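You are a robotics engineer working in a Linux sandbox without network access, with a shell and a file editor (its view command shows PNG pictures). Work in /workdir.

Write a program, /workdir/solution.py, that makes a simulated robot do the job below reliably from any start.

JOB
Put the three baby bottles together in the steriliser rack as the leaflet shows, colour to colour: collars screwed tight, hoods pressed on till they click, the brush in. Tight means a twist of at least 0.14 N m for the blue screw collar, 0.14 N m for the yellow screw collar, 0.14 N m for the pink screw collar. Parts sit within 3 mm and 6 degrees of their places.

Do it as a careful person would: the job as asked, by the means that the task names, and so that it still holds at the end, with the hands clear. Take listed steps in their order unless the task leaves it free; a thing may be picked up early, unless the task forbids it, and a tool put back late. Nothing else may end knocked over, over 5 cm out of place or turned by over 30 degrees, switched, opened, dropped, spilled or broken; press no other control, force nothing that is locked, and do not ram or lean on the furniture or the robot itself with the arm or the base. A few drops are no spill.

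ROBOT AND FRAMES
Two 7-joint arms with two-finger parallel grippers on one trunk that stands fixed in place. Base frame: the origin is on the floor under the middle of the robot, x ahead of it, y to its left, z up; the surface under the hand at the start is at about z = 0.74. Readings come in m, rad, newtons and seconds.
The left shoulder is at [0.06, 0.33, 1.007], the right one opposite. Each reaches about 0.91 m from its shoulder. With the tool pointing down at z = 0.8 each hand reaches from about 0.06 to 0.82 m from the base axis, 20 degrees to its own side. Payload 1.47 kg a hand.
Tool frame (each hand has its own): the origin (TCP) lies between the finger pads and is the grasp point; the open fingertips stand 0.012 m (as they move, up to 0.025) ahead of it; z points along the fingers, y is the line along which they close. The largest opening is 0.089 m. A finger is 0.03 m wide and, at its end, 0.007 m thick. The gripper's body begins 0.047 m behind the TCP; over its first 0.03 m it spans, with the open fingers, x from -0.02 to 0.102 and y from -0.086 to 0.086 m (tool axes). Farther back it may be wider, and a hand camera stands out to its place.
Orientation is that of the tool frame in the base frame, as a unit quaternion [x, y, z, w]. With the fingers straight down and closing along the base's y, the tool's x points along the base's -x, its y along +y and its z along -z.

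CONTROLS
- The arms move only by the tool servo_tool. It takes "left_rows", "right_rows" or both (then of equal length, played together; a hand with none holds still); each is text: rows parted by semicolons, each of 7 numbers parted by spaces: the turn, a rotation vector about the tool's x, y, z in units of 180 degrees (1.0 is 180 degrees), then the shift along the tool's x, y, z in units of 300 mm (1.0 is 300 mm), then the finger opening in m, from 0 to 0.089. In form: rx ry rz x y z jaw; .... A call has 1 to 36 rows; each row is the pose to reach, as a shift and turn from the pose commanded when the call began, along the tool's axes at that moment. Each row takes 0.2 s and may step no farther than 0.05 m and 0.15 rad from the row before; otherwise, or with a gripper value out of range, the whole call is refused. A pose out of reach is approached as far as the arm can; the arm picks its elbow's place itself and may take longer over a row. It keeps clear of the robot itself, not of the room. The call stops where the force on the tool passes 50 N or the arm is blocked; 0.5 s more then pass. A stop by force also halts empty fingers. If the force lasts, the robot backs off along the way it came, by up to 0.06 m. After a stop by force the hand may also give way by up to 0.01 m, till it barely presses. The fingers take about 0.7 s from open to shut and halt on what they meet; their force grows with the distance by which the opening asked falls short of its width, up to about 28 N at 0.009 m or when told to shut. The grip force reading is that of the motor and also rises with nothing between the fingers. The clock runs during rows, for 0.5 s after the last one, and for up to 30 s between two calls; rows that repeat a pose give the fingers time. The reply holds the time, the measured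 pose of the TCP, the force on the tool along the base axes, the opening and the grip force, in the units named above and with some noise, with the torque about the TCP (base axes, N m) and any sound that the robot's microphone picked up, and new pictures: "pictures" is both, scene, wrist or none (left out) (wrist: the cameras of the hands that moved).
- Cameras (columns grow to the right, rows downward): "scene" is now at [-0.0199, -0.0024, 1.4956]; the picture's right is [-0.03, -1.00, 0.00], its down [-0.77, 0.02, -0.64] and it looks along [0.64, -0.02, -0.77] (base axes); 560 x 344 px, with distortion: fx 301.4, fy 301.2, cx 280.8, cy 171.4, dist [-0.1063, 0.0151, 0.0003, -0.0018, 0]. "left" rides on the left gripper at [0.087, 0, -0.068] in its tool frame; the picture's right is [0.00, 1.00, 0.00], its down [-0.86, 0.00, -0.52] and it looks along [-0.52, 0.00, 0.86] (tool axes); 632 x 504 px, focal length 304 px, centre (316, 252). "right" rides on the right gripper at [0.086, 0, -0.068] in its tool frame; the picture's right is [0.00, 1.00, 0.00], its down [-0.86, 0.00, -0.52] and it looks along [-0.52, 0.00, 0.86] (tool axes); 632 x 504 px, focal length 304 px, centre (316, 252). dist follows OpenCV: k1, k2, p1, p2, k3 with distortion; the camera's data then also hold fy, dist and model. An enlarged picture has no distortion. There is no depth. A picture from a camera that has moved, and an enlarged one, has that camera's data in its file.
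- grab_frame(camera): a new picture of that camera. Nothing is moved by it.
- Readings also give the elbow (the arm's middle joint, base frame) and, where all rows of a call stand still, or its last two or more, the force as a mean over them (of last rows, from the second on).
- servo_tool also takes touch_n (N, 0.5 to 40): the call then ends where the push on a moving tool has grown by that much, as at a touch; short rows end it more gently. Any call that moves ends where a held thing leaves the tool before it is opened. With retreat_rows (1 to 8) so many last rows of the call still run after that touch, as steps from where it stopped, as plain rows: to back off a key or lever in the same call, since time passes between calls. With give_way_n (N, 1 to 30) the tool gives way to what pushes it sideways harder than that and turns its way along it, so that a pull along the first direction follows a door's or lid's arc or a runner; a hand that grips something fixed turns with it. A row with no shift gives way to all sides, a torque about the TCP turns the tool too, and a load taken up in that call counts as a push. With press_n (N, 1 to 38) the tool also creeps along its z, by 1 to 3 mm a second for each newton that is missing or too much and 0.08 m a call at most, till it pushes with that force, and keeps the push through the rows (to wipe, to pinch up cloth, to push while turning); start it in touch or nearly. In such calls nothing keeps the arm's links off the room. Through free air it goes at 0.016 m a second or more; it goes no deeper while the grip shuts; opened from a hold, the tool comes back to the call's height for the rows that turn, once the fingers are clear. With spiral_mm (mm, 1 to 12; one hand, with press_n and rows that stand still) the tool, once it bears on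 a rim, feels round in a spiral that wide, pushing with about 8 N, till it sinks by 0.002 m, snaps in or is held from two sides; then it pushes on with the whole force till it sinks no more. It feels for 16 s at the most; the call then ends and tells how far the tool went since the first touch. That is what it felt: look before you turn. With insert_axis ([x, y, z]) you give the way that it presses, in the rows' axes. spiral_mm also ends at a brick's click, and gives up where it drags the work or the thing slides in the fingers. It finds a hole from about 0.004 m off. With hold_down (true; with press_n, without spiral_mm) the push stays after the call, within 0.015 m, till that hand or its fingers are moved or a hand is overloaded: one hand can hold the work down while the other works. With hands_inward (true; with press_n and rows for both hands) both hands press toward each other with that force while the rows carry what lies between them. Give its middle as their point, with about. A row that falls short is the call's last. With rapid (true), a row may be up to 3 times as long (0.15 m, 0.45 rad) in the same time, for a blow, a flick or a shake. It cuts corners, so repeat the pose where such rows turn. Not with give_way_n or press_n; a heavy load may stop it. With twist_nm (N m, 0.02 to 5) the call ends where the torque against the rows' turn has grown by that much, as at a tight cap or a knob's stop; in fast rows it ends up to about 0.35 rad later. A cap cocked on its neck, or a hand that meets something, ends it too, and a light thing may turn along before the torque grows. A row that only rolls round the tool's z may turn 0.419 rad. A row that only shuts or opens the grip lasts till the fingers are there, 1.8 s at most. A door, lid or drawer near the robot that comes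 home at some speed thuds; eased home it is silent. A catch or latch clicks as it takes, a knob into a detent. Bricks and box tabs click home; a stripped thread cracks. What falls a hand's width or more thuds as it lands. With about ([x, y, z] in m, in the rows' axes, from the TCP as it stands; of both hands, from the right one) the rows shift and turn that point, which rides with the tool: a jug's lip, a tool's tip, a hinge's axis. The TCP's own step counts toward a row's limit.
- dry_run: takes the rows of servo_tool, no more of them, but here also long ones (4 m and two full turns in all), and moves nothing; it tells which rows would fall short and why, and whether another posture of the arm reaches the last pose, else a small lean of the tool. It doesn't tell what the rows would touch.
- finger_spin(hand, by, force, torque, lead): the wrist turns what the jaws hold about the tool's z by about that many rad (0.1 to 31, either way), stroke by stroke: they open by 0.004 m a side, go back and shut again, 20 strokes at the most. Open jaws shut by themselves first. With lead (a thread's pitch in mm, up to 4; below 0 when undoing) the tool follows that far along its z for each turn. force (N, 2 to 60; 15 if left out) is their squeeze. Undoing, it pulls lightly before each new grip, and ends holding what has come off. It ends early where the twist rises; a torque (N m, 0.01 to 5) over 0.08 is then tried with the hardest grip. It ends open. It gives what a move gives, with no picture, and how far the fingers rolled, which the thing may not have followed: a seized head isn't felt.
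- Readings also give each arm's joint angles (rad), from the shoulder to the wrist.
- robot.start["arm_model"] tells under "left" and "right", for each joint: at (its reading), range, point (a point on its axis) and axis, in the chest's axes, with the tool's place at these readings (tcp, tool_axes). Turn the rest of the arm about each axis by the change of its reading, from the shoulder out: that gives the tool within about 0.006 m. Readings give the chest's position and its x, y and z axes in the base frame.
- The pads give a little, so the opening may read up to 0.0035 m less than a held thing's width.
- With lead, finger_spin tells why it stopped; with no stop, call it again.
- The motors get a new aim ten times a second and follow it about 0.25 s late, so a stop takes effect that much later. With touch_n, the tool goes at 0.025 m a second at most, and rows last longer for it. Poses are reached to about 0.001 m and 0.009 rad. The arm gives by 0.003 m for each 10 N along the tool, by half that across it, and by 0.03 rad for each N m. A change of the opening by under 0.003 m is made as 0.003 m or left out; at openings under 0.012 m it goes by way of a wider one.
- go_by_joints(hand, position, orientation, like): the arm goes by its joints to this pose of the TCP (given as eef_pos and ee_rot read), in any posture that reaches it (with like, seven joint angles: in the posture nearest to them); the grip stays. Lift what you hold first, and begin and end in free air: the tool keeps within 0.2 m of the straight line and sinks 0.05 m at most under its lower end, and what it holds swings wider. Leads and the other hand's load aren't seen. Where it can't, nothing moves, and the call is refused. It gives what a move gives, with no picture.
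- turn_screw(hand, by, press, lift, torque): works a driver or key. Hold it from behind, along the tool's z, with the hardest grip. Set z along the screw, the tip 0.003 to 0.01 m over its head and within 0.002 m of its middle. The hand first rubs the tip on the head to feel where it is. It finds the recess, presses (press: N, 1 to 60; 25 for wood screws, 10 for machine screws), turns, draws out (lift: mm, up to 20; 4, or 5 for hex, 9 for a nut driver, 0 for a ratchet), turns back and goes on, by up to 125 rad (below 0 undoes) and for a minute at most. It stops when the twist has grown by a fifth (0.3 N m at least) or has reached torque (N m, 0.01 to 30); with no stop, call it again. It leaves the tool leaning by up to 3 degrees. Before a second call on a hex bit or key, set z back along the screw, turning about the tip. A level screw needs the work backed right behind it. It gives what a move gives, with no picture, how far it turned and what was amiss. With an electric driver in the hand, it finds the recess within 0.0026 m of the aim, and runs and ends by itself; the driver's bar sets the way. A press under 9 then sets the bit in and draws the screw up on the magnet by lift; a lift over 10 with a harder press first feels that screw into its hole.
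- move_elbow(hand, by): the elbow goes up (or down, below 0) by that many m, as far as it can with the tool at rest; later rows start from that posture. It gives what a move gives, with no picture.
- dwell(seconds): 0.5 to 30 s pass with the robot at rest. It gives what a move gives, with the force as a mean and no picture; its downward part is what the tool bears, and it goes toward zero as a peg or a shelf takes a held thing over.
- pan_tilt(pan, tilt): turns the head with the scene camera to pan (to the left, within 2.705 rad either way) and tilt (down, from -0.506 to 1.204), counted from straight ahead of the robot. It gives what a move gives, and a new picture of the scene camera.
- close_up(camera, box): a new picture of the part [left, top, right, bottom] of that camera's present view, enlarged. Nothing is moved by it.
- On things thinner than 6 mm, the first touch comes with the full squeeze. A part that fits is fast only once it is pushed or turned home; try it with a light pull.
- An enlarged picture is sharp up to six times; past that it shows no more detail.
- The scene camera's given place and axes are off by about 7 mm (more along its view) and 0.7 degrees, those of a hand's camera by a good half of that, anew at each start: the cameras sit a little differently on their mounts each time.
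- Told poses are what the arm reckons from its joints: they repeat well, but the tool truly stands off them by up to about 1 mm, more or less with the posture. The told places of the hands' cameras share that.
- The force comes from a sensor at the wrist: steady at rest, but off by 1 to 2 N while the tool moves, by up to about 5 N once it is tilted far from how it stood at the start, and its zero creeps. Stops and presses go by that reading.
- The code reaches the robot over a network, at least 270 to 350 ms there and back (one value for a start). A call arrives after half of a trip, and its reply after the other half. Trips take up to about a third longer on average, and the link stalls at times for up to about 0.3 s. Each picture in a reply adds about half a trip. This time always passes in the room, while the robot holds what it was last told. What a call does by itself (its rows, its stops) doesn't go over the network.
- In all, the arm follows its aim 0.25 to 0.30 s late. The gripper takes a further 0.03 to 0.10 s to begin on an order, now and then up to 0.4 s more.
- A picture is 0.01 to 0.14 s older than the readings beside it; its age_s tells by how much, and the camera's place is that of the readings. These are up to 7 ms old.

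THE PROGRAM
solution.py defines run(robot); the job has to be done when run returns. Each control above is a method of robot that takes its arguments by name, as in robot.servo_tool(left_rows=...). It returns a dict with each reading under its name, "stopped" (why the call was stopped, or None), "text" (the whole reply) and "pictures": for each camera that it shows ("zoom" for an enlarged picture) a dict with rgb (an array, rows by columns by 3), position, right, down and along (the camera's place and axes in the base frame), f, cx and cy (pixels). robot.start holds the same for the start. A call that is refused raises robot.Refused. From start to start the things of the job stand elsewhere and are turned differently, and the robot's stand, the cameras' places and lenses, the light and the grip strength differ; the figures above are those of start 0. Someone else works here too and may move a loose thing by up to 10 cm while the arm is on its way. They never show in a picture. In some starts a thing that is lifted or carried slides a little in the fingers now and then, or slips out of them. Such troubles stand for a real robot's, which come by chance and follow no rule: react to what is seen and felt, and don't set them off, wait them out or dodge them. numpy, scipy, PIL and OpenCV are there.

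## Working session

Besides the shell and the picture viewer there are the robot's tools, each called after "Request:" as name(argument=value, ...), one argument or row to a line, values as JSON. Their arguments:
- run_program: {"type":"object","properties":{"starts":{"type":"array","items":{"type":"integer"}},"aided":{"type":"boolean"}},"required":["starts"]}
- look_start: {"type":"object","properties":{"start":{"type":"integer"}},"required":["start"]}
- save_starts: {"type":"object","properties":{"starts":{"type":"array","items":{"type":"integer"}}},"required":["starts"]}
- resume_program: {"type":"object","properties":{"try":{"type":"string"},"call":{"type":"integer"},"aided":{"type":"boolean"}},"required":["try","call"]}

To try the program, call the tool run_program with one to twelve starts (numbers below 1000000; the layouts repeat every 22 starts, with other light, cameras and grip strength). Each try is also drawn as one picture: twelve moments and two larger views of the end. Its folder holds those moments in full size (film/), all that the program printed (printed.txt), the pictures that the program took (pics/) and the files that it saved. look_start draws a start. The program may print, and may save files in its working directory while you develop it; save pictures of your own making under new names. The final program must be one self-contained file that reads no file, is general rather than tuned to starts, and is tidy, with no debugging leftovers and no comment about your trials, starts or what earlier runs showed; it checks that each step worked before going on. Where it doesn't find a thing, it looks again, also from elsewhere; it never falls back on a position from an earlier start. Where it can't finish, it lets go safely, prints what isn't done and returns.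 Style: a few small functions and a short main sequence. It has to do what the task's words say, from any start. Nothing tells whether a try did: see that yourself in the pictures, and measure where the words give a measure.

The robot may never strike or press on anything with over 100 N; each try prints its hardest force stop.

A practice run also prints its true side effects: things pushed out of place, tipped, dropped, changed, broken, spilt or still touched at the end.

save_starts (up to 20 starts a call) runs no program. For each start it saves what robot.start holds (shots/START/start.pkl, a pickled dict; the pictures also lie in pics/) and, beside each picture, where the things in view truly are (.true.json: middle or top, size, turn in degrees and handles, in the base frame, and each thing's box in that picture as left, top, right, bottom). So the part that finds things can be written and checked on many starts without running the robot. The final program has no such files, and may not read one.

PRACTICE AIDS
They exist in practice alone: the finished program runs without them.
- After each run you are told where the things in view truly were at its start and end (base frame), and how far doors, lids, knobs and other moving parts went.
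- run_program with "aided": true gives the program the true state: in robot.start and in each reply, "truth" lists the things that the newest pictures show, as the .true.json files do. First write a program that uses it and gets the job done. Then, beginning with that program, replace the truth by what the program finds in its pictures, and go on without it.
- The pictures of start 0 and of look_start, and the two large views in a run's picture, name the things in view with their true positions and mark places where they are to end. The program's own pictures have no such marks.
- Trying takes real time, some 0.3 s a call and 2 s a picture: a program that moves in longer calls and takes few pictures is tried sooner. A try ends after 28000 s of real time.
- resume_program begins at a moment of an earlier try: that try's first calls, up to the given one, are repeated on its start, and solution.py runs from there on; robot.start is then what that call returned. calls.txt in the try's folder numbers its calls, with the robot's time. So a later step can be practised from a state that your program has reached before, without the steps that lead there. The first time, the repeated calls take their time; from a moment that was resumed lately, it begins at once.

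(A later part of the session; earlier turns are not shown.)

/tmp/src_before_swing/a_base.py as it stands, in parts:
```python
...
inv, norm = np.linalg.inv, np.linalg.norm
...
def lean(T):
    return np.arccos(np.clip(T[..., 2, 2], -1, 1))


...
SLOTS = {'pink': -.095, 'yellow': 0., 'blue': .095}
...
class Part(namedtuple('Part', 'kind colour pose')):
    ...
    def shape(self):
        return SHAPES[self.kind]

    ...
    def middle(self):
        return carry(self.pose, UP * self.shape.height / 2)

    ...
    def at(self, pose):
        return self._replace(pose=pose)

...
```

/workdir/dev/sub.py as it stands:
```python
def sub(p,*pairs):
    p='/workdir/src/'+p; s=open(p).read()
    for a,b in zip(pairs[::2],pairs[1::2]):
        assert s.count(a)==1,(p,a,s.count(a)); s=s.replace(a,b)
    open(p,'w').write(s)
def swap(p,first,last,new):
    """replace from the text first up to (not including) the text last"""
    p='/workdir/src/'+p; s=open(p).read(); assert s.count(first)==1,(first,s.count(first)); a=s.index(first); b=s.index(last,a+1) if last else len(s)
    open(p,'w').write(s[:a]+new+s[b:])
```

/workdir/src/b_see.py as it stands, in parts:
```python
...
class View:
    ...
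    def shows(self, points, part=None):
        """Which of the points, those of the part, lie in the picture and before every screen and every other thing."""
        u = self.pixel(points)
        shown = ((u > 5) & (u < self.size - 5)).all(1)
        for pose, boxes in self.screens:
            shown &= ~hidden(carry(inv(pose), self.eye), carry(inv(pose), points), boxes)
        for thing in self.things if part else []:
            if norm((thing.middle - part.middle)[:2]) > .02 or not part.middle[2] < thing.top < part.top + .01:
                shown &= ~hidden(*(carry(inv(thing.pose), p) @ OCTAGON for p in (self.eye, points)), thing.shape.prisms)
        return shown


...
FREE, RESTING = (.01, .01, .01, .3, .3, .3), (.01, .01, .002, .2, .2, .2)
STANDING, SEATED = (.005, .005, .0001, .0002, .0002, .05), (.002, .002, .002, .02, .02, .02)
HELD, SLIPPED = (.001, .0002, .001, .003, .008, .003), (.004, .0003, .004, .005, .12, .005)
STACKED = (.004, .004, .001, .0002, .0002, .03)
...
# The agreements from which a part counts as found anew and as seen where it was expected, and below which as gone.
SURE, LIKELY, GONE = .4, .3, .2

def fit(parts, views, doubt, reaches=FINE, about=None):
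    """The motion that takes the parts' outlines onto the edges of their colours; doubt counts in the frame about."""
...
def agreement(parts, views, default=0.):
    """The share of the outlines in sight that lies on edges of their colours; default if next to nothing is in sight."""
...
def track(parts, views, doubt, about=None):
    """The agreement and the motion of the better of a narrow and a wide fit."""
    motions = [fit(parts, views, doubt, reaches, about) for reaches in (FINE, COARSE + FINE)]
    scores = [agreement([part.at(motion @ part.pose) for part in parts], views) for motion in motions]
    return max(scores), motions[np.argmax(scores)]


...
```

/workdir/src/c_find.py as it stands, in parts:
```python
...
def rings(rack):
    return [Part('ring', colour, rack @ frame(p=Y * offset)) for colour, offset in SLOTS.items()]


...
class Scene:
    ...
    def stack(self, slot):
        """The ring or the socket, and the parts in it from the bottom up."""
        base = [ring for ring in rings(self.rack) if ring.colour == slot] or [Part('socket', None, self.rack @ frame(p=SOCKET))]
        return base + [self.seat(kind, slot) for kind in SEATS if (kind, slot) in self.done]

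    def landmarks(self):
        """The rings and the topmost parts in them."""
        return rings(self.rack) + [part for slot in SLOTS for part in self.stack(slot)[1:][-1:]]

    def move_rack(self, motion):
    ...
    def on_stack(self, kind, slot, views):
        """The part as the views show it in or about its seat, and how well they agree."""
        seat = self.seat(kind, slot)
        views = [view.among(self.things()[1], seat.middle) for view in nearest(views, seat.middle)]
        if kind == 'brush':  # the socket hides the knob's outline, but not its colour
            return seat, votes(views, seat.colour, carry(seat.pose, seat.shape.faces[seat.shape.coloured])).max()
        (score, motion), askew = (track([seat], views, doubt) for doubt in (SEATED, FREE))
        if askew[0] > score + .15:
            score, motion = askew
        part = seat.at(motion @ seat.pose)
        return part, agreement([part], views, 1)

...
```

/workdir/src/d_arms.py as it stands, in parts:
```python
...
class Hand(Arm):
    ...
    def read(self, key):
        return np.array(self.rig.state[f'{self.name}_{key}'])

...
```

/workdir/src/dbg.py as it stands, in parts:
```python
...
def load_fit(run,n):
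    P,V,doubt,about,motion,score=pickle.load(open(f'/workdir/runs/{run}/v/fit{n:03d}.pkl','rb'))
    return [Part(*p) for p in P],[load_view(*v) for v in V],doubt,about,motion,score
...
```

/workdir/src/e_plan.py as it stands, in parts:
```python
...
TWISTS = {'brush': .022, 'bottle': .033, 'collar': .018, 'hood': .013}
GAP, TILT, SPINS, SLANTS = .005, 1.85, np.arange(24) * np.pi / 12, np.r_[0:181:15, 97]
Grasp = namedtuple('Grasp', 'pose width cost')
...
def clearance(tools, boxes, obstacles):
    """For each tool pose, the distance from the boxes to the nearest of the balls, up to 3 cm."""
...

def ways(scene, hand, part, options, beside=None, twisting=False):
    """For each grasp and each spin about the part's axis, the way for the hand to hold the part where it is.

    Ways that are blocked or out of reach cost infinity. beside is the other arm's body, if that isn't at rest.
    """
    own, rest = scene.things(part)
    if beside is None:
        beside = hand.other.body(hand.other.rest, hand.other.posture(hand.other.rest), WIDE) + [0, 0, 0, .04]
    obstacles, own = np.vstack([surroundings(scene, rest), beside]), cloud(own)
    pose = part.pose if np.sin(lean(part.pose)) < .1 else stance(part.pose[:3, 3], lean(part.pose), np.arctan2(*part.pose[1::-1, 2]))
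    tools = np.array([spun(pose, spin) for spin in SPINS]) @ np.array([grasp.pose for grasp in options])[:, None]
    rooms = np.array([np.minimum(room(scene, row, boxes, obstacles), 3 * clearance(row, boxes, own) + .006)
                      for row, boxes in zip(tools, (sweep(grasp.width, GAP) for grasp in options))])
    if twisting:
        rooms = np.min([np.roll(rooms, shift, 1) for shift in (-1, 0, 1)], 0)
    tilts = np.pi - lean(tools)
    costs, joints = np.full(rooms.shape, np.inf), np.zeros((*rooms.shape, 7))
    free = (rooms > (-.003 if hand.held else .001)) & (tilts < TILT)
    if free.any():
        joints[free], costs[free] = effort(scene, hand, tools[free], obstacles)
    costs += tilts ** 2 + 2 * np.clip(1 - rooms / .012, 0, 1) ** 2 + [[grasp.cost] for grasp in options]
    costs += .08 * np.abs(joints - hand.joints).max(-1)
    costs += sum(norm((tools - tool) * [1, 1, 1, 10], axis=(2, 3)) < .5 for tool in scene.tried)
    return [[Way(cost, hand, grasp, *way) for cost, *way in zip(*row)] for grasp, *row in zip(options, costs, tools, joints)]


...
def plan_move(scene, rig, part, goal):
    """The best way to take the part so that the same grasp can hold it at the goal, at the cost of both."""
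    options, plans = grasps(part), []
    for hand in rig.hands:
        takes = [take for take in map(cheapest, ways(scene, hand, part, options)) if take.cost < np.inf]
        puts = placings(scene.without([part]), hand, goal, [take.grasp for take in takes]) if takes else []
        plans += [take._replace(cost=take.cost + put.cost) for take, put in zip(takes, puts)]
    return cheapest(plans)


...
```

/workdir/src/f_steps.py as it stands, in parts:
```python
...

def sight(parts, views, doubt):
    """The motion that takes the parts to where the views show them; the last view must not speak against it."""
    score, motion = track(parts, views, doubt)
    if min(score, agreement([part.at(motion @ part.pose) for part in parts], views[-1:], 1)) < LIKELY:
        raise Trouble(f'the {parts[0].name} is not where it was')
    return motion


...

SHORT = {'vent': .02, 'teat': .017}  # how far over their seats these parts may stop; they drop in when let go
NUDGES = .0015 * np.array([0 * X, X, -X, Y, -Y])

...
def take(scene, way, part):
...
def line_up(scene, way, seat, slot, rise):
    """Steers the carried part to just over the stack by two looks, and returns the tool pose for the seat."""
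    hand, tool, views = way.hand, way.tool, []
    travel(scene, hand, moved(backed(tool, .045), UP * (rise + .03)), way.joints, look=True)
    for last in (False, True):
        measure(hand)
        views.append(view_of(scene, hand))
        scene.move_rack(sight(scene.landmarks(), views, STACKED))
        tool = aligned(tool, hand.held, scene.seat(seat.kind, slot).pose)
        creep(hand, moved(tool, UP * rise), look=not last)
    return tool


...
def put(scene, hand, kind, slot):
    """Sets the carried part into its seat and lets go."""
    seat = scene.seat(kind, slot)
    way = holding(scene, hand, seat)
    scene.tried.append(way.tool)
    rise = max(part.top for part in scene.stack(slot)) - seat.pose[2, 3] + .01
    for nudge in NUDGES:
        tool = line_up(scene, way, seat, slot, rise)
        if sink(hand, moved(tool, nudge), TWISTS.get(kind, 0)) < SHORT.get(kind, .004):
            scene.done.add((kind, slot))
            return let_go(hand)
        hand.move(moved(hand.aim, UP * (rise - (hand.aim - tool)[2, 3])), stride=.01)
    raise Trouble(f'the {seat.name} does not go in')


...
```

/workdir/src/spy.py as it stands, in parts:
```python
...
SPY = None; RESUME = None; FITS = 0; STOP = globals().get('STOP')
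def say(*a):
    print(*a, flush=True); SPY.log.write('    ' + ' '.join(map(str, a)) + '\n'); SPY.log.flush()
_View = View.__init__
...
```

View /workdir/v.png

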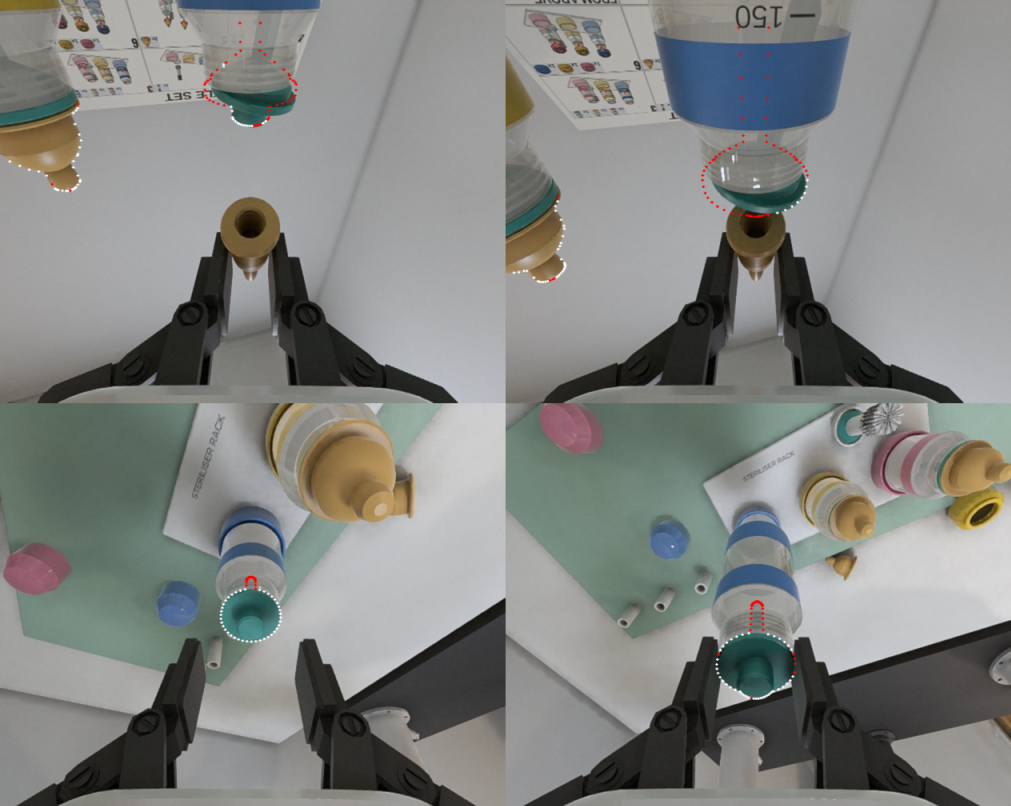

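```bash
cd /workdir; sed -i 's#s/0\\./\\./g; ##' t3; python3 - <<'E'
exec(open('/workdir/dev/sub.py').read())
sub('b_see.py',"""            if norm((thing.middle - part.middle)[:2]) > .02 or not part.middle[2] < thing.top < part.top + .01:
""","""            inside = thing.shape.radius <= part.shape.radius and part.middle[2] < thing.top < part.top + .01
            if not inside or norm((thing.middle - part.middle)[:2]) > .02:
""")
E
cat > dev/t_seated.py <<'E'
import glob,re,os
KIND=globals().get('KIND_','vent'); out=[]
for run in RUNS:
    for l in open(f'/workdir/runs/{run}/trace.txt'):
        m=re.match(r' +fit(\d+) (\w+ )?'+KIND+' n=',l)
        if not m or 'held' in l: continue
        P,V,doubt,about,motion,score=load_fit(run,int(m[1]))
        if doubt!=SEATED or not V: continue
        seat=P[0]; T=[t for t in V[-1].truth or [] if t['name'].split()[-1]=={'vent':'tube'}.get(KIND,KIND) and norm(seat.middle-t['centre'])<.02]
        r=[]
        for d in (SEATED,FREE):
            s,mo=track([seat],V,d); p=seat.at(mo@seat.pose); r.append(f'{s:.2f} d={np.round((p.middle-seat.middle)*1000).astype(int)} t={np.degrees(lean(p.pose)):.0f}')
        print(run[1:3]+run[9:],m[1],len(V),'true',T[0].get('tilt') if T else None,f'was {agreement([seat],V):.2f} |',' | '.join(r),flush=True)
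E
( (echo "RUNS=['044_start12','044_start18']"; cat dev/t_seated.py)|src/py >/tmp/a.txt & (echo "RUNS=['044_start35','044_start41','042_start22']"; cat dev/t_seated.py)|src/py >/tmp/b.txt; wait); cat /tmp/a.txt /tmp/b.txt | sed -E 's/ +/ /g'
```

```text
4412 87 1 true 0 was 0.41 | 0.77 d=[ 0 -1 1] t=1 | 0.75 d=[-2 -2 2] t=2
4412 97 4 true 0 was 0.71 | 0.81 d=[0 0 1] t=1 | 0.81 d=[0 0 1] t=1
4412 117 1 true 13 was 0.25 | 0.66 d=[ 1 -1 1] t=1 | 0.82 d=[-5 6 4] t=13
4412 132 4 true 0 was 0.68 | 0.71 d=[1 0 1] t=1 | 0.71 d=[ 1 -1 1] t=1
4412 134 3 true 13 was 0.26 | 0.83 d=[0 3 6] t=2 | 0.91 d=[-3 6 4] t=11
4412 149 4 true 0 was 0.65 | 0.77 d=[0 0 2] t=1 | 0.77 d=[-1 -1 2] t=2
4412 151 3 true 13 was 0.36 | 0.81 d=[-1 2 4] t=0 | 0.84 d=[-4 6 4] t=14
4412 169 1 true 0 was 0.33 | 0.46 d=[-1 1 -2] t=2 | 0.47 d=[-1 2 -1] t=5
4412 217 1 true 13 was 0.26 | 0.78 d=[-1 2 3] t=1 | 0.86 d=[-2 7 8] t=12
4412 237 1 true 12 was 0.33 | 0.35 d=[0 1 0] t=1 | 0.70 d=[5 8 3] t=12
4412 323 1 true None was 0.00 | 0.00 d=[0 0 0] t=0 | 0.00 d=[0 0 0] t=0
4418 92 1 true 0 was 0.48 | 0.78 d=[ 1 -1 1] t=1 | 0.78 d=[1 0 1] t=2
4418 110 1 true 0 was 0.55 | 0.78 d=[0 1 1] t=1 | 0.78 d=[-2 0 1] t=2
4418 128 1 true 0 was 0.72 | 0.79 d=[0 0 0] t=1 | 0.78 d=[1 1 1] t=2
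4435 112 1 true 0 was 0.79 | 0.83 d=[0 0 0] t=1 | 0.83 d=[ 0 -1 0] t=1
4435 130 1 true 0 was 0.50 | 0.72 d=[ 0 -1 0] t=1 | 0.72 d=[ 0 -1 0] t=1
4435 148 1 true 0 was 0.84 | 0.85 d=[0 0 0] t=1 | 0.84 d=[-1 -1 1] t=4
4441 87 1 true 0 was 0.47 | 0.70 d=[0 0 1] t=1 | 0.70 d=[ 0 -1 1] t=1
4441 105 1 true 0 was 0.59 | 0.85 d=[ 0 -1 0] t=0 | 0.85 d=[-1 -1 1] t=1
4441 123 1 true 0 was 0.66 | 0.86 d=[0 0 1] t=0 | 0.85 d=[0 0 2] t=2
4441 127 4 true 0 was 0.50 | 0.89 d=[-1 -1 1] t=1 | 0.89 d=[-1 -1 1] t=1
4441 129 3 true 0 was 0.75 | 0.89 d=[-1 0 0] t=0 | 0.89 d=[-1 0 0] t=1
4441 131 3 true 0 was 0.66 | 0.77 d=[1 0 0] t=0 | 0.77 d=[1 0 0] t=1
4222 97 1 true 0 was 0.85 | 0.85 d=[ 0 0 -1] t=0 | 0.85 d=[-1 1 0] t=4
4222 107 2 true 0 was 0.72 | 0.90 d=[ 0 0 -2] t=0 | 0.90 d=[-1 0 -2] t=0
4222 127 1 true 0 was 0.49 | 0.69 d=[ 0 -1 0] t=1 | 0.69 d=[-1 -5 1] t=2
4222 137 2 true 0 was 0.88 | 0.88 d=[0 0 0] t=1 | 0.88 d=[0 1 0] t=2
4222 139 4 true 0 was 0.64 | 0.77 d=[ 0 -1 0] t=1 | 0.77 d=[ 0 -1 0] t=2
4222 157 1 true 0 was 0.63 | 0.86 d=[ 1 0 -1] t=1 | 0.85 d=[0 0 0] t=2
```

```bash
cd /workdir; for k in teat collar hood bottle; do ( (echo "KIND_='$k';RUNS=['044_start12','044_start18']"; cat dev/t_seated.py)|src/py >/tmp/a.txt & (echo "KIND_='$k';RUNS=['044_start35','044_start41','042_start22']"; cat dev/t_seated.py)|src/py >/tmp/b.txt; wait); cat /tmp/a.txt /tmp/b.txt | sed -E 's/ +/ /g' > /tmp/st_$k.txt; echo $k $(wc -l < /tmp/st_$k.txt); python3 - $k <<'E'
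import sys,re
for l in open(f'/tmp/st_{sys.argv[1]}.txt'):
    s=[float(x) for x in re.findall(r'\| ([0-9.]+) d',l)]; t=[int(x) for x in re.findall(r't=(\d+)',l)]
    if len(s)==2 and (max(t)>=6 or s[1]>s[0]+.05 or s[0]<.5): print(l.strip())
E
done
```

```text
teat 31
4412 205 1 true 0 was 0.68 | 0.72 d=[0 0 2] t=0 | 0.78 d=[-1 -1 9] t=4
4412 235 1 true None was 0.00 | 0.00 d=[0 0 0] t=0 | 0.00 d=[0 0 0] t=0
4418 164 1 true 0 was 0.27 | 0.49 d=[ 2 -1 2] t=0 | 0.53 d=[ 3 -2 5] t=2
4441 185 1 true 0 was 0.44 | 0.67 d=[ 0 -1 8] t=1 | 0.75 d=[ 0 -2 13] t=3
collar 28
4418 270 1 true 0 was 0.52 | 0.63 d=[1 0 2] t=2 | 0.62 d=[ 2 -1 3] t=9
4418 276 1 true 0 was 0.64 | 0.68 d=[1 0 2] t=2 | 0.73 d=[3 1 5] t=9
4435 282 1 true 0 was 0.69 | 0.74 d=[2 0 3] t=2 | 0.68 d=[4 1 6] t=10
4435 294 1 true 0 was 0.48 | 0.56 d=[ 2 -1 3] t=4 | 0.59 d=[ 3 -1 5] t=10
4441 251 1 true 0 was 0.52 | 0.61 d=[3 0 3] t=6 | 0.70 d=[4 0 5] t=8
4222 277 1 true 0 was 0.39 | 0.65 d=[ 2 -1 4] t=2 | 0.69 d=[ 4 -1 7] t=9
hood 35
4418 318 1 true 0 was 0.60 | 0.69 d=[ 3 -1 3] t=6 | 0.75 d=[ 5 -2 5] t=13
4418 340 1 true 0 was 0.54 | 0.68 d=[ 2 -1 0] t=5 | 0.74 d=[ 5 -1 4] t=14
4435 312 1 true 0 was 0.77 | 0.77 d=[0 0 0] t=0 | 0.71 d=[3 3 4] t=11
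4435 330 1 true 0 was 0.49 | 0.70 d=[ 3 -2 3] t=7 | 0.71 d=[ 5 -3 6] t=14
4441 275 1 true 0 was 0.63 | 0.76 d=[1 1 1] t=2 | 0.77 d=[2 3 3] t=7
4441 293 1 true 0 was 0.50 | 0.71 d=[ 2 -2 4] t=7 | 0.72 d=[ 3 -3 6] t=13
4441 331 1 true 0 was 0.34 | 0.67 d=[-1 2 -7] t=1 | 0.67 d=[-2 2 -7] t=9
4441 335 1 true 0 was 0.51 | 0.74 d=[ 1 -2 0] t=4 | 0.74 d=[ 2 -2 1] t=6
4222 319 1 true 0 was 0.62 | 0.69 d=[ 3 -1 3] t=8 | 0.73 d=[ 5 -2 6] t=14
bottle 33
4412 33 1 true 0 was 0.00 | 0.00 d=[0 0 0] t=0 | 0.00 d=[0 0 0] t=0
4412 51 1 true 0 was 0.00 | 0.00 d=[0 0 0] t=0 | 0.00 d=[0 0 0] t=0
4412 305 4 true None was 0.13 | 0.31 d=[ 0 -2 -7] t=7 | 0.39 d=[ 0 -6 -11] t=14
4412 325 1 true None was 0.00 | 0.12 d=[-5 3 -6] t=0 | 0.14 d=[-9 5 -2] t=5
4418 74 1 true 0 was 0.00 | 0.00 d=[0 0 0] t=0 | 0.00 d=[0 0 0] t=0
4435 33 1 true 0 was 0.00 | 0.00 d=[0 0 0] t=0 | 0.00 d=[0 0 0] t=0
4441 33 1 true 0 was 0.00 | 0.00 d=[0 0 0] t=0 | 0.00 d=[0 0 0] t=0
4441 51 1 true 0 was 0.00 | 0.00 d=[0 0 0] t=0 | 0.00 d=[0 0 0] t=0
4441 69 1 true 0 was 0.00 | 0.00 d=[0 0 0] t=0 | 0.00 d=[0 0 0] t=0
4222 61 1 true 0 was 0.00 | 0.00 d=[0 0 0] t=0 | 0.00 d=[0 0 0] t=0
```

```bash
cd /workdir; python3 - <<'E'
exec(open('/workdir/dev/sub.py').read())
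sub('b_see.py',"(.002, .002, .002, .02, .02, .02)","(.002, .002, .002, .005, .005, .02)")
sub('c_find.py',"""        \"\"\"The rings and the topmost parts in them.\"\"\"
        return rings(self.rack) + [part for slot in SLOTS for part in self.stack(slot)[1:][-1:]]
""","""        \"\"\"The rings, the bottles in them and the topmost parts on those.\"\"\"
        return [part for stack in map(self.stack, SLOTS) for part in stack[:2] + stack[2:][-1:]]
""","""        if askew[0] > score + .15:
""","""        if askew[0] > score + (.02 if kind == 'vent' else .15):  # a vent's flat disc looks much the same askew
""")
sub('e_plan.py',"GAP, TILT, SPINS, SLANTS = .005, 1.85,","GAP, TILT, SPINS, SLANTS = .005, 1.75,",
"""def ways(scene, hand, part, options, beside=None, twisting=False):
    \"\"\"For each grasp and each spin about the part's axis, the way for the hand to hold the part where it is.

    Ways that are blocked or out of reach cost infinity. beside is the other arm's body, if that isn't at rest.
    \"\"\"
""","""def ways(scene, hand, part, options, beside=None, twisting=False, apart=-.002):
    \"\"\"For each grasp and each spin about the part's axis, the way for the hand to hold the part where it is.

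    Ways that are blocked or out of reach cost infinity; a hand that carries the part already is allowed a little more.
    beside is the other arm's body, if that isn't at rest. apart is how far the fingers keep from the part's stack.
    \"\"\"
""","3 * clearance(row, boxes, own) + .006)","3 * (clearance(row, boxes, own) - apart))",
"(rooms > (-.003 if hand.held else .001)) & (tilts < TILT)","(rooms > .001 - .004 * bool(hand.held)) & (tilts < TILT + .2 * bool(hand.held))",
"ways(scene, hand, part, options)) if take.cost","ways(scene, hand, part, options, apart=.001)) if take.cost")
sub('f_steps.py',"""def sight(parts, views, doubt):
    \"\"\"The motion that takes the parts to where the views show them; the last view must not speak against it.\"\"\"
    score, motion = track(parts, views, doubt)
    if min(score, agreement([part.at(motion @ part.pose) for part in parts], views[-1:], 1)) < LIKELY:
        raise""","""def sight(parts, views, doubt, unseen=0):
    \"\"\"The motion that takes the parts to where the views show them; the last view must not speak against it.

    unseen is the agreement that counts if next to nothing of them is in sight.
    \"\"\"
    motion = track(parts, views, doubt)[1]
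    found = [part.at(motion @ part.pose) for part in parts]
    if min(agreement(found, views, unseen), agreement(found, views[-1:], 1)) < LIKELY:
        raise""","sight(scene.landmarks(), views, STACKED))","sight(scene.landmarks(), views, STACKED, unseen=1))",
"""SHORT = {'vent': .02, 'teat': .017}  # how far over their seats these parts may stop; they drop in when let go
""","""# How far over their seats these parts may stop when held by their wide ends; they drop in when let go.
SHORT = {'vent': .02, 'teat': .017}
""","""    for nudge in NUDGES:
""","""    short = SHORT.get(kind, .004) if hand.span > .02 else .004
    for nudge in NUDGES:
""","< SHORT.get(kind, .004):\n","< short:\n")
E
./t3 044_start12 262 350 | grep -v "fit.*\(teat\|\(pink\|yellow\) bottle\) n=[345]" | awk '!/^#/ || /TOUCH|heard|stopped/ || /\{[lr]1\}/' | cut -c1-130 | sed -n '12,75p'
```

```text
 TROUBLE the vent does not go in
#275 {l3,T6} p=[0.5436,0.0472,0.921] F=[0.3,-0.9,0.0] w=0.04 stopped in row 2: TOUCH
#276 {l1} p=[0.5436,0.0472,0.921] F=[0.3,-0.8,-0.3] w=0.0499 heard: thud
 fit305 blue bottle n=4 was=0.13 score=0.31 d=[-0.4 -1.8 -7.2] rot=7.2 err=[-1.7 94.2 -7.2] tilt 7.2/0
 fit306 blue bottle n=4 was=0.13 score=0.39 d=[ -0.2 -5.5 -11.5] rot=13.6 err=[ -1.5 90.4 -11.5] tilt 13.7/0
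 survey #283 rack [ 0.5431 -0.046 0.76 ] 8 loose; 8 done
 == vent blue #283
 fit307 vent n=1 was=0.57 score=0.78 d=[ 0.4 -0.8 -1.1] rot=4.6 err=[0.4 0.2 0.3] tilt 79.5/74
 fit308 vent n=2 was=0.80 score=0.85 d=[-0.2 0.1 0.2] rot=4.2 err=[0.2 0.3 0.6] tilt 75.3/74
#289 {r1} p=[0.394,0.124,0.7759] F=[0.4,0.0,-0.2] w=0.0384 
 fit309 held vent n=1 was=0.64 score=0.71 d=[-0.1 -0.2 -0.2] rot=2.1 err=[ 0.2 -0.6 0.8] tilt 73.1/74
 way right cost=1.8 w=0.040 slant=58 tilt=58 p=[0.5311 0.0552 0.8827]
 fit313 held vent n=1 was=0.73 score=0.73 d=[ 0.1 -0. -0. ] rot=0.0 err=[-0.8 -0. -0.6] tilt 0.4/1
 fit317 teat n=1 was=0.50 score=0.60 d=[ 0. -3. -1.4] rot=0.0 err=[ 0.6 -2. -1.4] tilt 0.0/0
 fit318 held vent n=1 was=0.73 score=0.73 d=[ 0. -0. 0.] rot=0.0 err=[-0.2 0.8 0.3] tilt 0.3/1
 fit322 teat n=2 was=0.36 score=0.52 d=[-0.6 0.6 -0.8] rot=0.0 err=[-0. -1.5 -0.8] tilt 0.0/0
#297 {r1} p=[0.5357,0.0529,0.8791] F=[-0.4,0.4,-1.1] w=0.0506 
 fit323 vent n=1 was=0.00 score=0.00 d=[0. 0. 0.] rot=0.0 err=[ 3.1 93.5 0. ] tilt 0.0/0
 fit324 vent n=1 was=0.00 score=0.00 d=[0. 0. 0.] rot=0.0 err=[ 3.1 93.5 0. ] tilt 0.0/0
 fit325 blue bottle n=1 was=0.00 score=0.12 d=[-4.9 3. -5.9] rot=0.2 err=[-1.8 96.4 -5.9] tilt 0.2/0
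 fit326 blue bottle n=1 was=0.00 score=0.14 d=[-9.2 5.2 -1.5] rot=5.0 err=[-6.1 98.7 -1.5] tilt 5.0/0
 TROUBLE the part does not sit in its place
 survey #304 rack [ 0.544 -0.0463 0.76 ] 9 loose; 7 done
 == bottle blue #304
 fit331 blue bottle n=1 was=0.65 score=0.92 d=[-0.4 -1.3 -0. ] rot=1.7 err=[ 0.5 -0.8 -0.4] tilt 91.7/90
 fit332 blue bottle n=2 was=0.94 score=0.95 d=[-0.1 0.1 0.2] rot=0.4 err=[ 0.5 -0.7 -0.2] tilt 91.4/90
#310 {r1} p=[0.3697,-0.0004,0.7733] F=[0.0,0.1,-0.7] w=0.0544 
 fit333 held blue bottle n=1 was=0.70 score=0.80 d=[ 0. 0.5 -0.5] rot=0.3 err=[ 0.2 -0.3 0.6] tilt 91.5/90
 way right cost=1.5 w=0.055 slant=60 tilt=60 p=[0.5381 0.0521 0.835 ]
 fit337 held blue bottle n=1 was=0.81 score=0.81 d=[ 0. -0.1 0. ] rot=0.1 err=[-0.7 0.3 -1.3] tilt 0.1/1
 fit341 blue ring n=1 was=0.30 score=0.72 d=[-0.9 0.5 -1.1] rot=0.0 
 fit342 held blue bottle n=1 was=0.80 score=0.80 d=[-0. -0.1 0. ] rot=0.1 err=[-0.6 0.8 -1.1] tilt 0.1/1
 fit346 blue ring n=2 was=0.56 score=0.71 d=[ 0.3 -0.2 -1.2] rot=0.0 
#318 {r1} p=[0.5383,0.0532,0.8342] F=[-0.5,0.2,-1.1] w=0.0653 
 fit347 blue bottle n=1 was=0.29 score=0.85 d=[ 1.1 0.9 -1. ] rot=0.2 err=[-1.5 0.8 -1. ] tilt 0.2/0
 fit348 blue bottle n=1 was=0.29 score=0.85 d=[ 1.1 0.9 -1. ] rot=0.1 err=[-1.4 0.8 -1. ] tilt 0.1/0
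 == vent blue #319
 way right cost=3.5 w=0.040 slant=135 tilt=2 p=[0.4826 0.0042 0.7853]
#320 {r1} p=[0.4803,0.0917,0.9301] F=[-0.6,0.1,-1.0] w=0.0506 
 fit349 vent n=1 was=0.71 score=0.82 d=[ 1.1 -0.2 1.4] rot=1.8 err=[1.4 0.4 3.5] tilt 131.7/133
 fit350 vent n=2 was=0.84 score=0.85 d=[-0.4 -0.1 -0.7] rot=0.3 err=[1. 0.3 2.8] tilt 131.4/133
#325 {r1} p=[0.4818,0.0037,0.7848] F=[0.1,-0.3,-0.5] w=0.0384 
 fit351 held vent n=1 was=0.47 score=0.60 d=[-1.4 0.1 -2.2] rot=8.7 err=[-1.6 -0.4 -1.5] tilt 140.0/133
#328 {r1} p=[0.4813,0.0037,0.7849] F=[-0.2,0.0,-0.2] w=0.0499 
 TROUBLE the vent had to be moved first
 fit359 blue bottle n=2 was=0.36 score=0.68 d=[ 1.6 0.3 -0.4] rot=0.1 err=[ 0.7 -0.4 -0.4] tilt 0.1/0
 fit360 blue bottle n=2 was=0.36 score=0.68 d=[ 1.4 0.6 -1.3] rot=0.2 err=[ 0.5 -0.1 -1.3] tilt 0.2/0
 survey #335 rack [ 0.5442 -0.0467 0.76 ] 8 loose; 8 done
 == vent blue #335
 way right cost=4.3 w=0.040 slant=135 tilt=2 p=[0.482 0.0041 0.7844]
 fit361 vent n=1 was=0.79 score=0.81 d=[0.5 0.2 1.1] rot=0.3 err=[1.1 0.4 1.8] tilt 132.4/133
 fit362 vent n=2 was=0.80 score=0.85 d=[-0.3 -0.2 -0.7] rot=0.1 err=[0.8 0.2 1.2] tilt 132.3/133
#341 {r1} p=[0.482,0.004,0.7846] F=[0.0,0.0,0.0] w=0.0384 
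 fit363 held vent n=1 was=0.48 score=0.57 d=[-1.2 0.3 -0.8] rot=6.5 err=[-1.5 0.4 -0.2] tilt 138.9/133
 way right cost=2.3 w=0.040 slant=142 tilt=68 p=[0.3827 0.2817 0.777 ]
#347 {r1} p=[0.3832,0.2817,0.7723] F=[0.8,-0.5,0.7] w=0.0499 
 TROUBLE the vent had to be moved first
```

```bash
cd /workdir; sort -t'|' -k2 /tmp/st_bottle.txt | awk -F'|' '{print $2}' | awk '{printf "%s ",$1}'; echo; python3 - <<'E'
exec(open('/workdir/dev/sub.py').read())
sub('b_see.py',"SURE, LIKELY, GONE = .4, .3, .2","SURE, LIKELY, GONE = .4, .3, .33")
sub('spy.py',"    print(*a, flush=True); SPY","    SPY")
E
grep -n "GONE" src/*.py; ((echo "SS=[12,1];VERBOSE=1"; cat dev/mock.py)|src/py > /tmp/m1.txt 2>&1 &
(echo "SS=[0,19];VERBOSE=1"; cat dev/mock.py)|src/py > /tmp/m2.txt 2>&1; wait); cat /tmp/m1.txt /tmp/m2.txt | cut -c1-600
```

```text
0.00 0.00 0.00 0.00 0.00 0.00 0.00 0.00 0.12 0.31 0.56 0.60 0.65 0.68 0.69 0.72 0.73 0.73 0.74 0.74 0.75 0.76 0.77 0.77 0.77 0.80 0.80 0.82 0.83 0.84 0.85 0.87 0.88 
src/b_see.py:159:SURE, LIKELY, GONE = .4, .3, .33
src/c_find.py:205:            if score > GONE and sits(part, seat):
src/c_find.py:207:            if score > GONE and (FASTENINGS.get(seat.kind), slot) in self.done:
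Not done: nothing
12 100s rows 1084 calls 320 swings 56 legs [54  2] t 5 lift 0.14 0.18 brr22:0.0/0 bor55:0.1/15 bor55:0.1/15 bor55:0.0/0 vel40:1.8/60 vel40:1.8/60 ver40:1.8/60 tel30:0.0/0 tel30:0.1/15 tel30:3.3/97 col52:0.1/0 cor52:0.4/30 cor52:0.1/0 cor52:1.3/0 cor52:1.4/0 col52:1.2/0 hor49:0.2/15 hol49:0.1/15 hol49:0.0/0 hol0:0.0/0 hor0:0.1/0 hor0:0.1/0
Not done: nothing
1 86s rows 1087 calls 320 swings 57 legs [57] t 5 lift 0.13 0.11 brr22:0.2/15 bol55:0.0/0 bor55:0.1/15 bor55:0.1/15 ver40:0.4/0 vel40:1.8/60 vel40:1.7/60 tel30:0.0/0 tel30:0.9/45 tel30:3.2/97 cor52:0.3/15 cor52:0.0/0 col52:0.0/0 col52:1.2/0 cor52:1.4/0 col52:1.1/0 hor49:0.0/0 hol49:0.1/15 hol49:0.1/0 hol0:0.0/0 hol0:0.0/0 hol0:0.1/0
Not done: nothing
0 89s rows 1093 calls 324 swings 57 legs [52  5] t 8 lift 0.23 0.25 brr22:0.0/0 bol55:0.0/0 bor55:0.1/15 bor55:1.4/60 ver40:0.4/0 vel40:3.3/90 [spare 14 legs 2 z 1.14 l ] vel40:4.1/90NEG tel30:0.1/0 tel30:0.1/0 tel30:0.0/0 cor52:0.1/15 cor52:0.4/30 col52:0.0/0 col52:1.2/0 cor52:1.4/0 col52:1.2/0 hor49:0.0/0 hol49:0.1/0 hol49:0.0/0 hol0:0.0/0 hol0:0.0/0 hol0:0.1/0
('hood', 'blue'): the blue hood had to be moved first
Not done: nothing
19 91s rows 1228 calls 343 swings 59 legs [54  5] t 8 lift 0.18 0.13 brr22:0.1/15 bor55:0.2/15 bor55:0.1/15 bor55:0.1/15 vel40:1.7/60 vel40:2.9/75 vel40:2.2/60 tel30:0.0/0 tel30:0.1/0 [spare 14 legs 1 z 1.03 l ] tel30:0.1/15 cor52:0.1/0 cor52:0.1/0 col52:0.1/0 col52:1.2/0 cor52:1.4/0 col52:1.1/0 hor49:0.0/0 hol49:0.1/0 hol49:4.0/60NEG hol49:0.6/30 hol49:3.2/90 hol0:0.1/0 hol0:0.0/0 hol0:0.1/0
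```

```bash
cd /workdir && ls && ls src && wc -l src/* && cat src/build && cat sm
```

```text
dev
fits
leaf.png
m0.png
m1.png
pics
runs
shots
sm
solution.py
src
start0
t2
t3
tr
v.png
v2.png
a_base.py
b_see.py
build
c_find.py
d_arms.py
dbg.py
e_plan.py
f_steps.py
py
spy.py
  223 src/a_base.py
  226 src/b_see.py
    8 src/build
  241 src/c_find.py
  197 src/d_arms.py
   79 src/dbg.py
  217 src/e_plan.py
  370 src/f_steps.py
    2 src/py
   90 src/spy.py
 1653 total
#!/bin/bash
# build            -> clean solution.py ;  build dev [python lines] -> with the dev harness
cd /workdir; python3 - "$@" <<'P'
import glob,sys
s='\n\n\n'.join(open(f).read().strip('\n') for f in sorted(glob.glob('src/[a-z]_*.py')))+'\n'
if len(sys.argv)>1: s+='\n'+'\n'.join(sys.argv[2:])+'\n'+open('src/spy.py').read()
compile(s,'solution.py','exec'); open('solution.py','w').write(s); print(s.count('\n'),'lines')
P
#!/bin/bash
# sm RUNPREFIX : summary of the tries of a run
for d in runs/$1*; do echo "--- $d refused $(grep -c REFUSED $d/trace.txt) offposture $(grep -c OFFPOSTURE $d/trace.txt) OOR $(grep -c 'out of reach' $d/trace.txt)"; awk '/^#/{n=$1} /TROUBLE/{print n, $0}' $d/trace.txt | tr -s ' '; grep -v "^==\|^survey\|^('" $d/printed.txt | tail -3; done
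```

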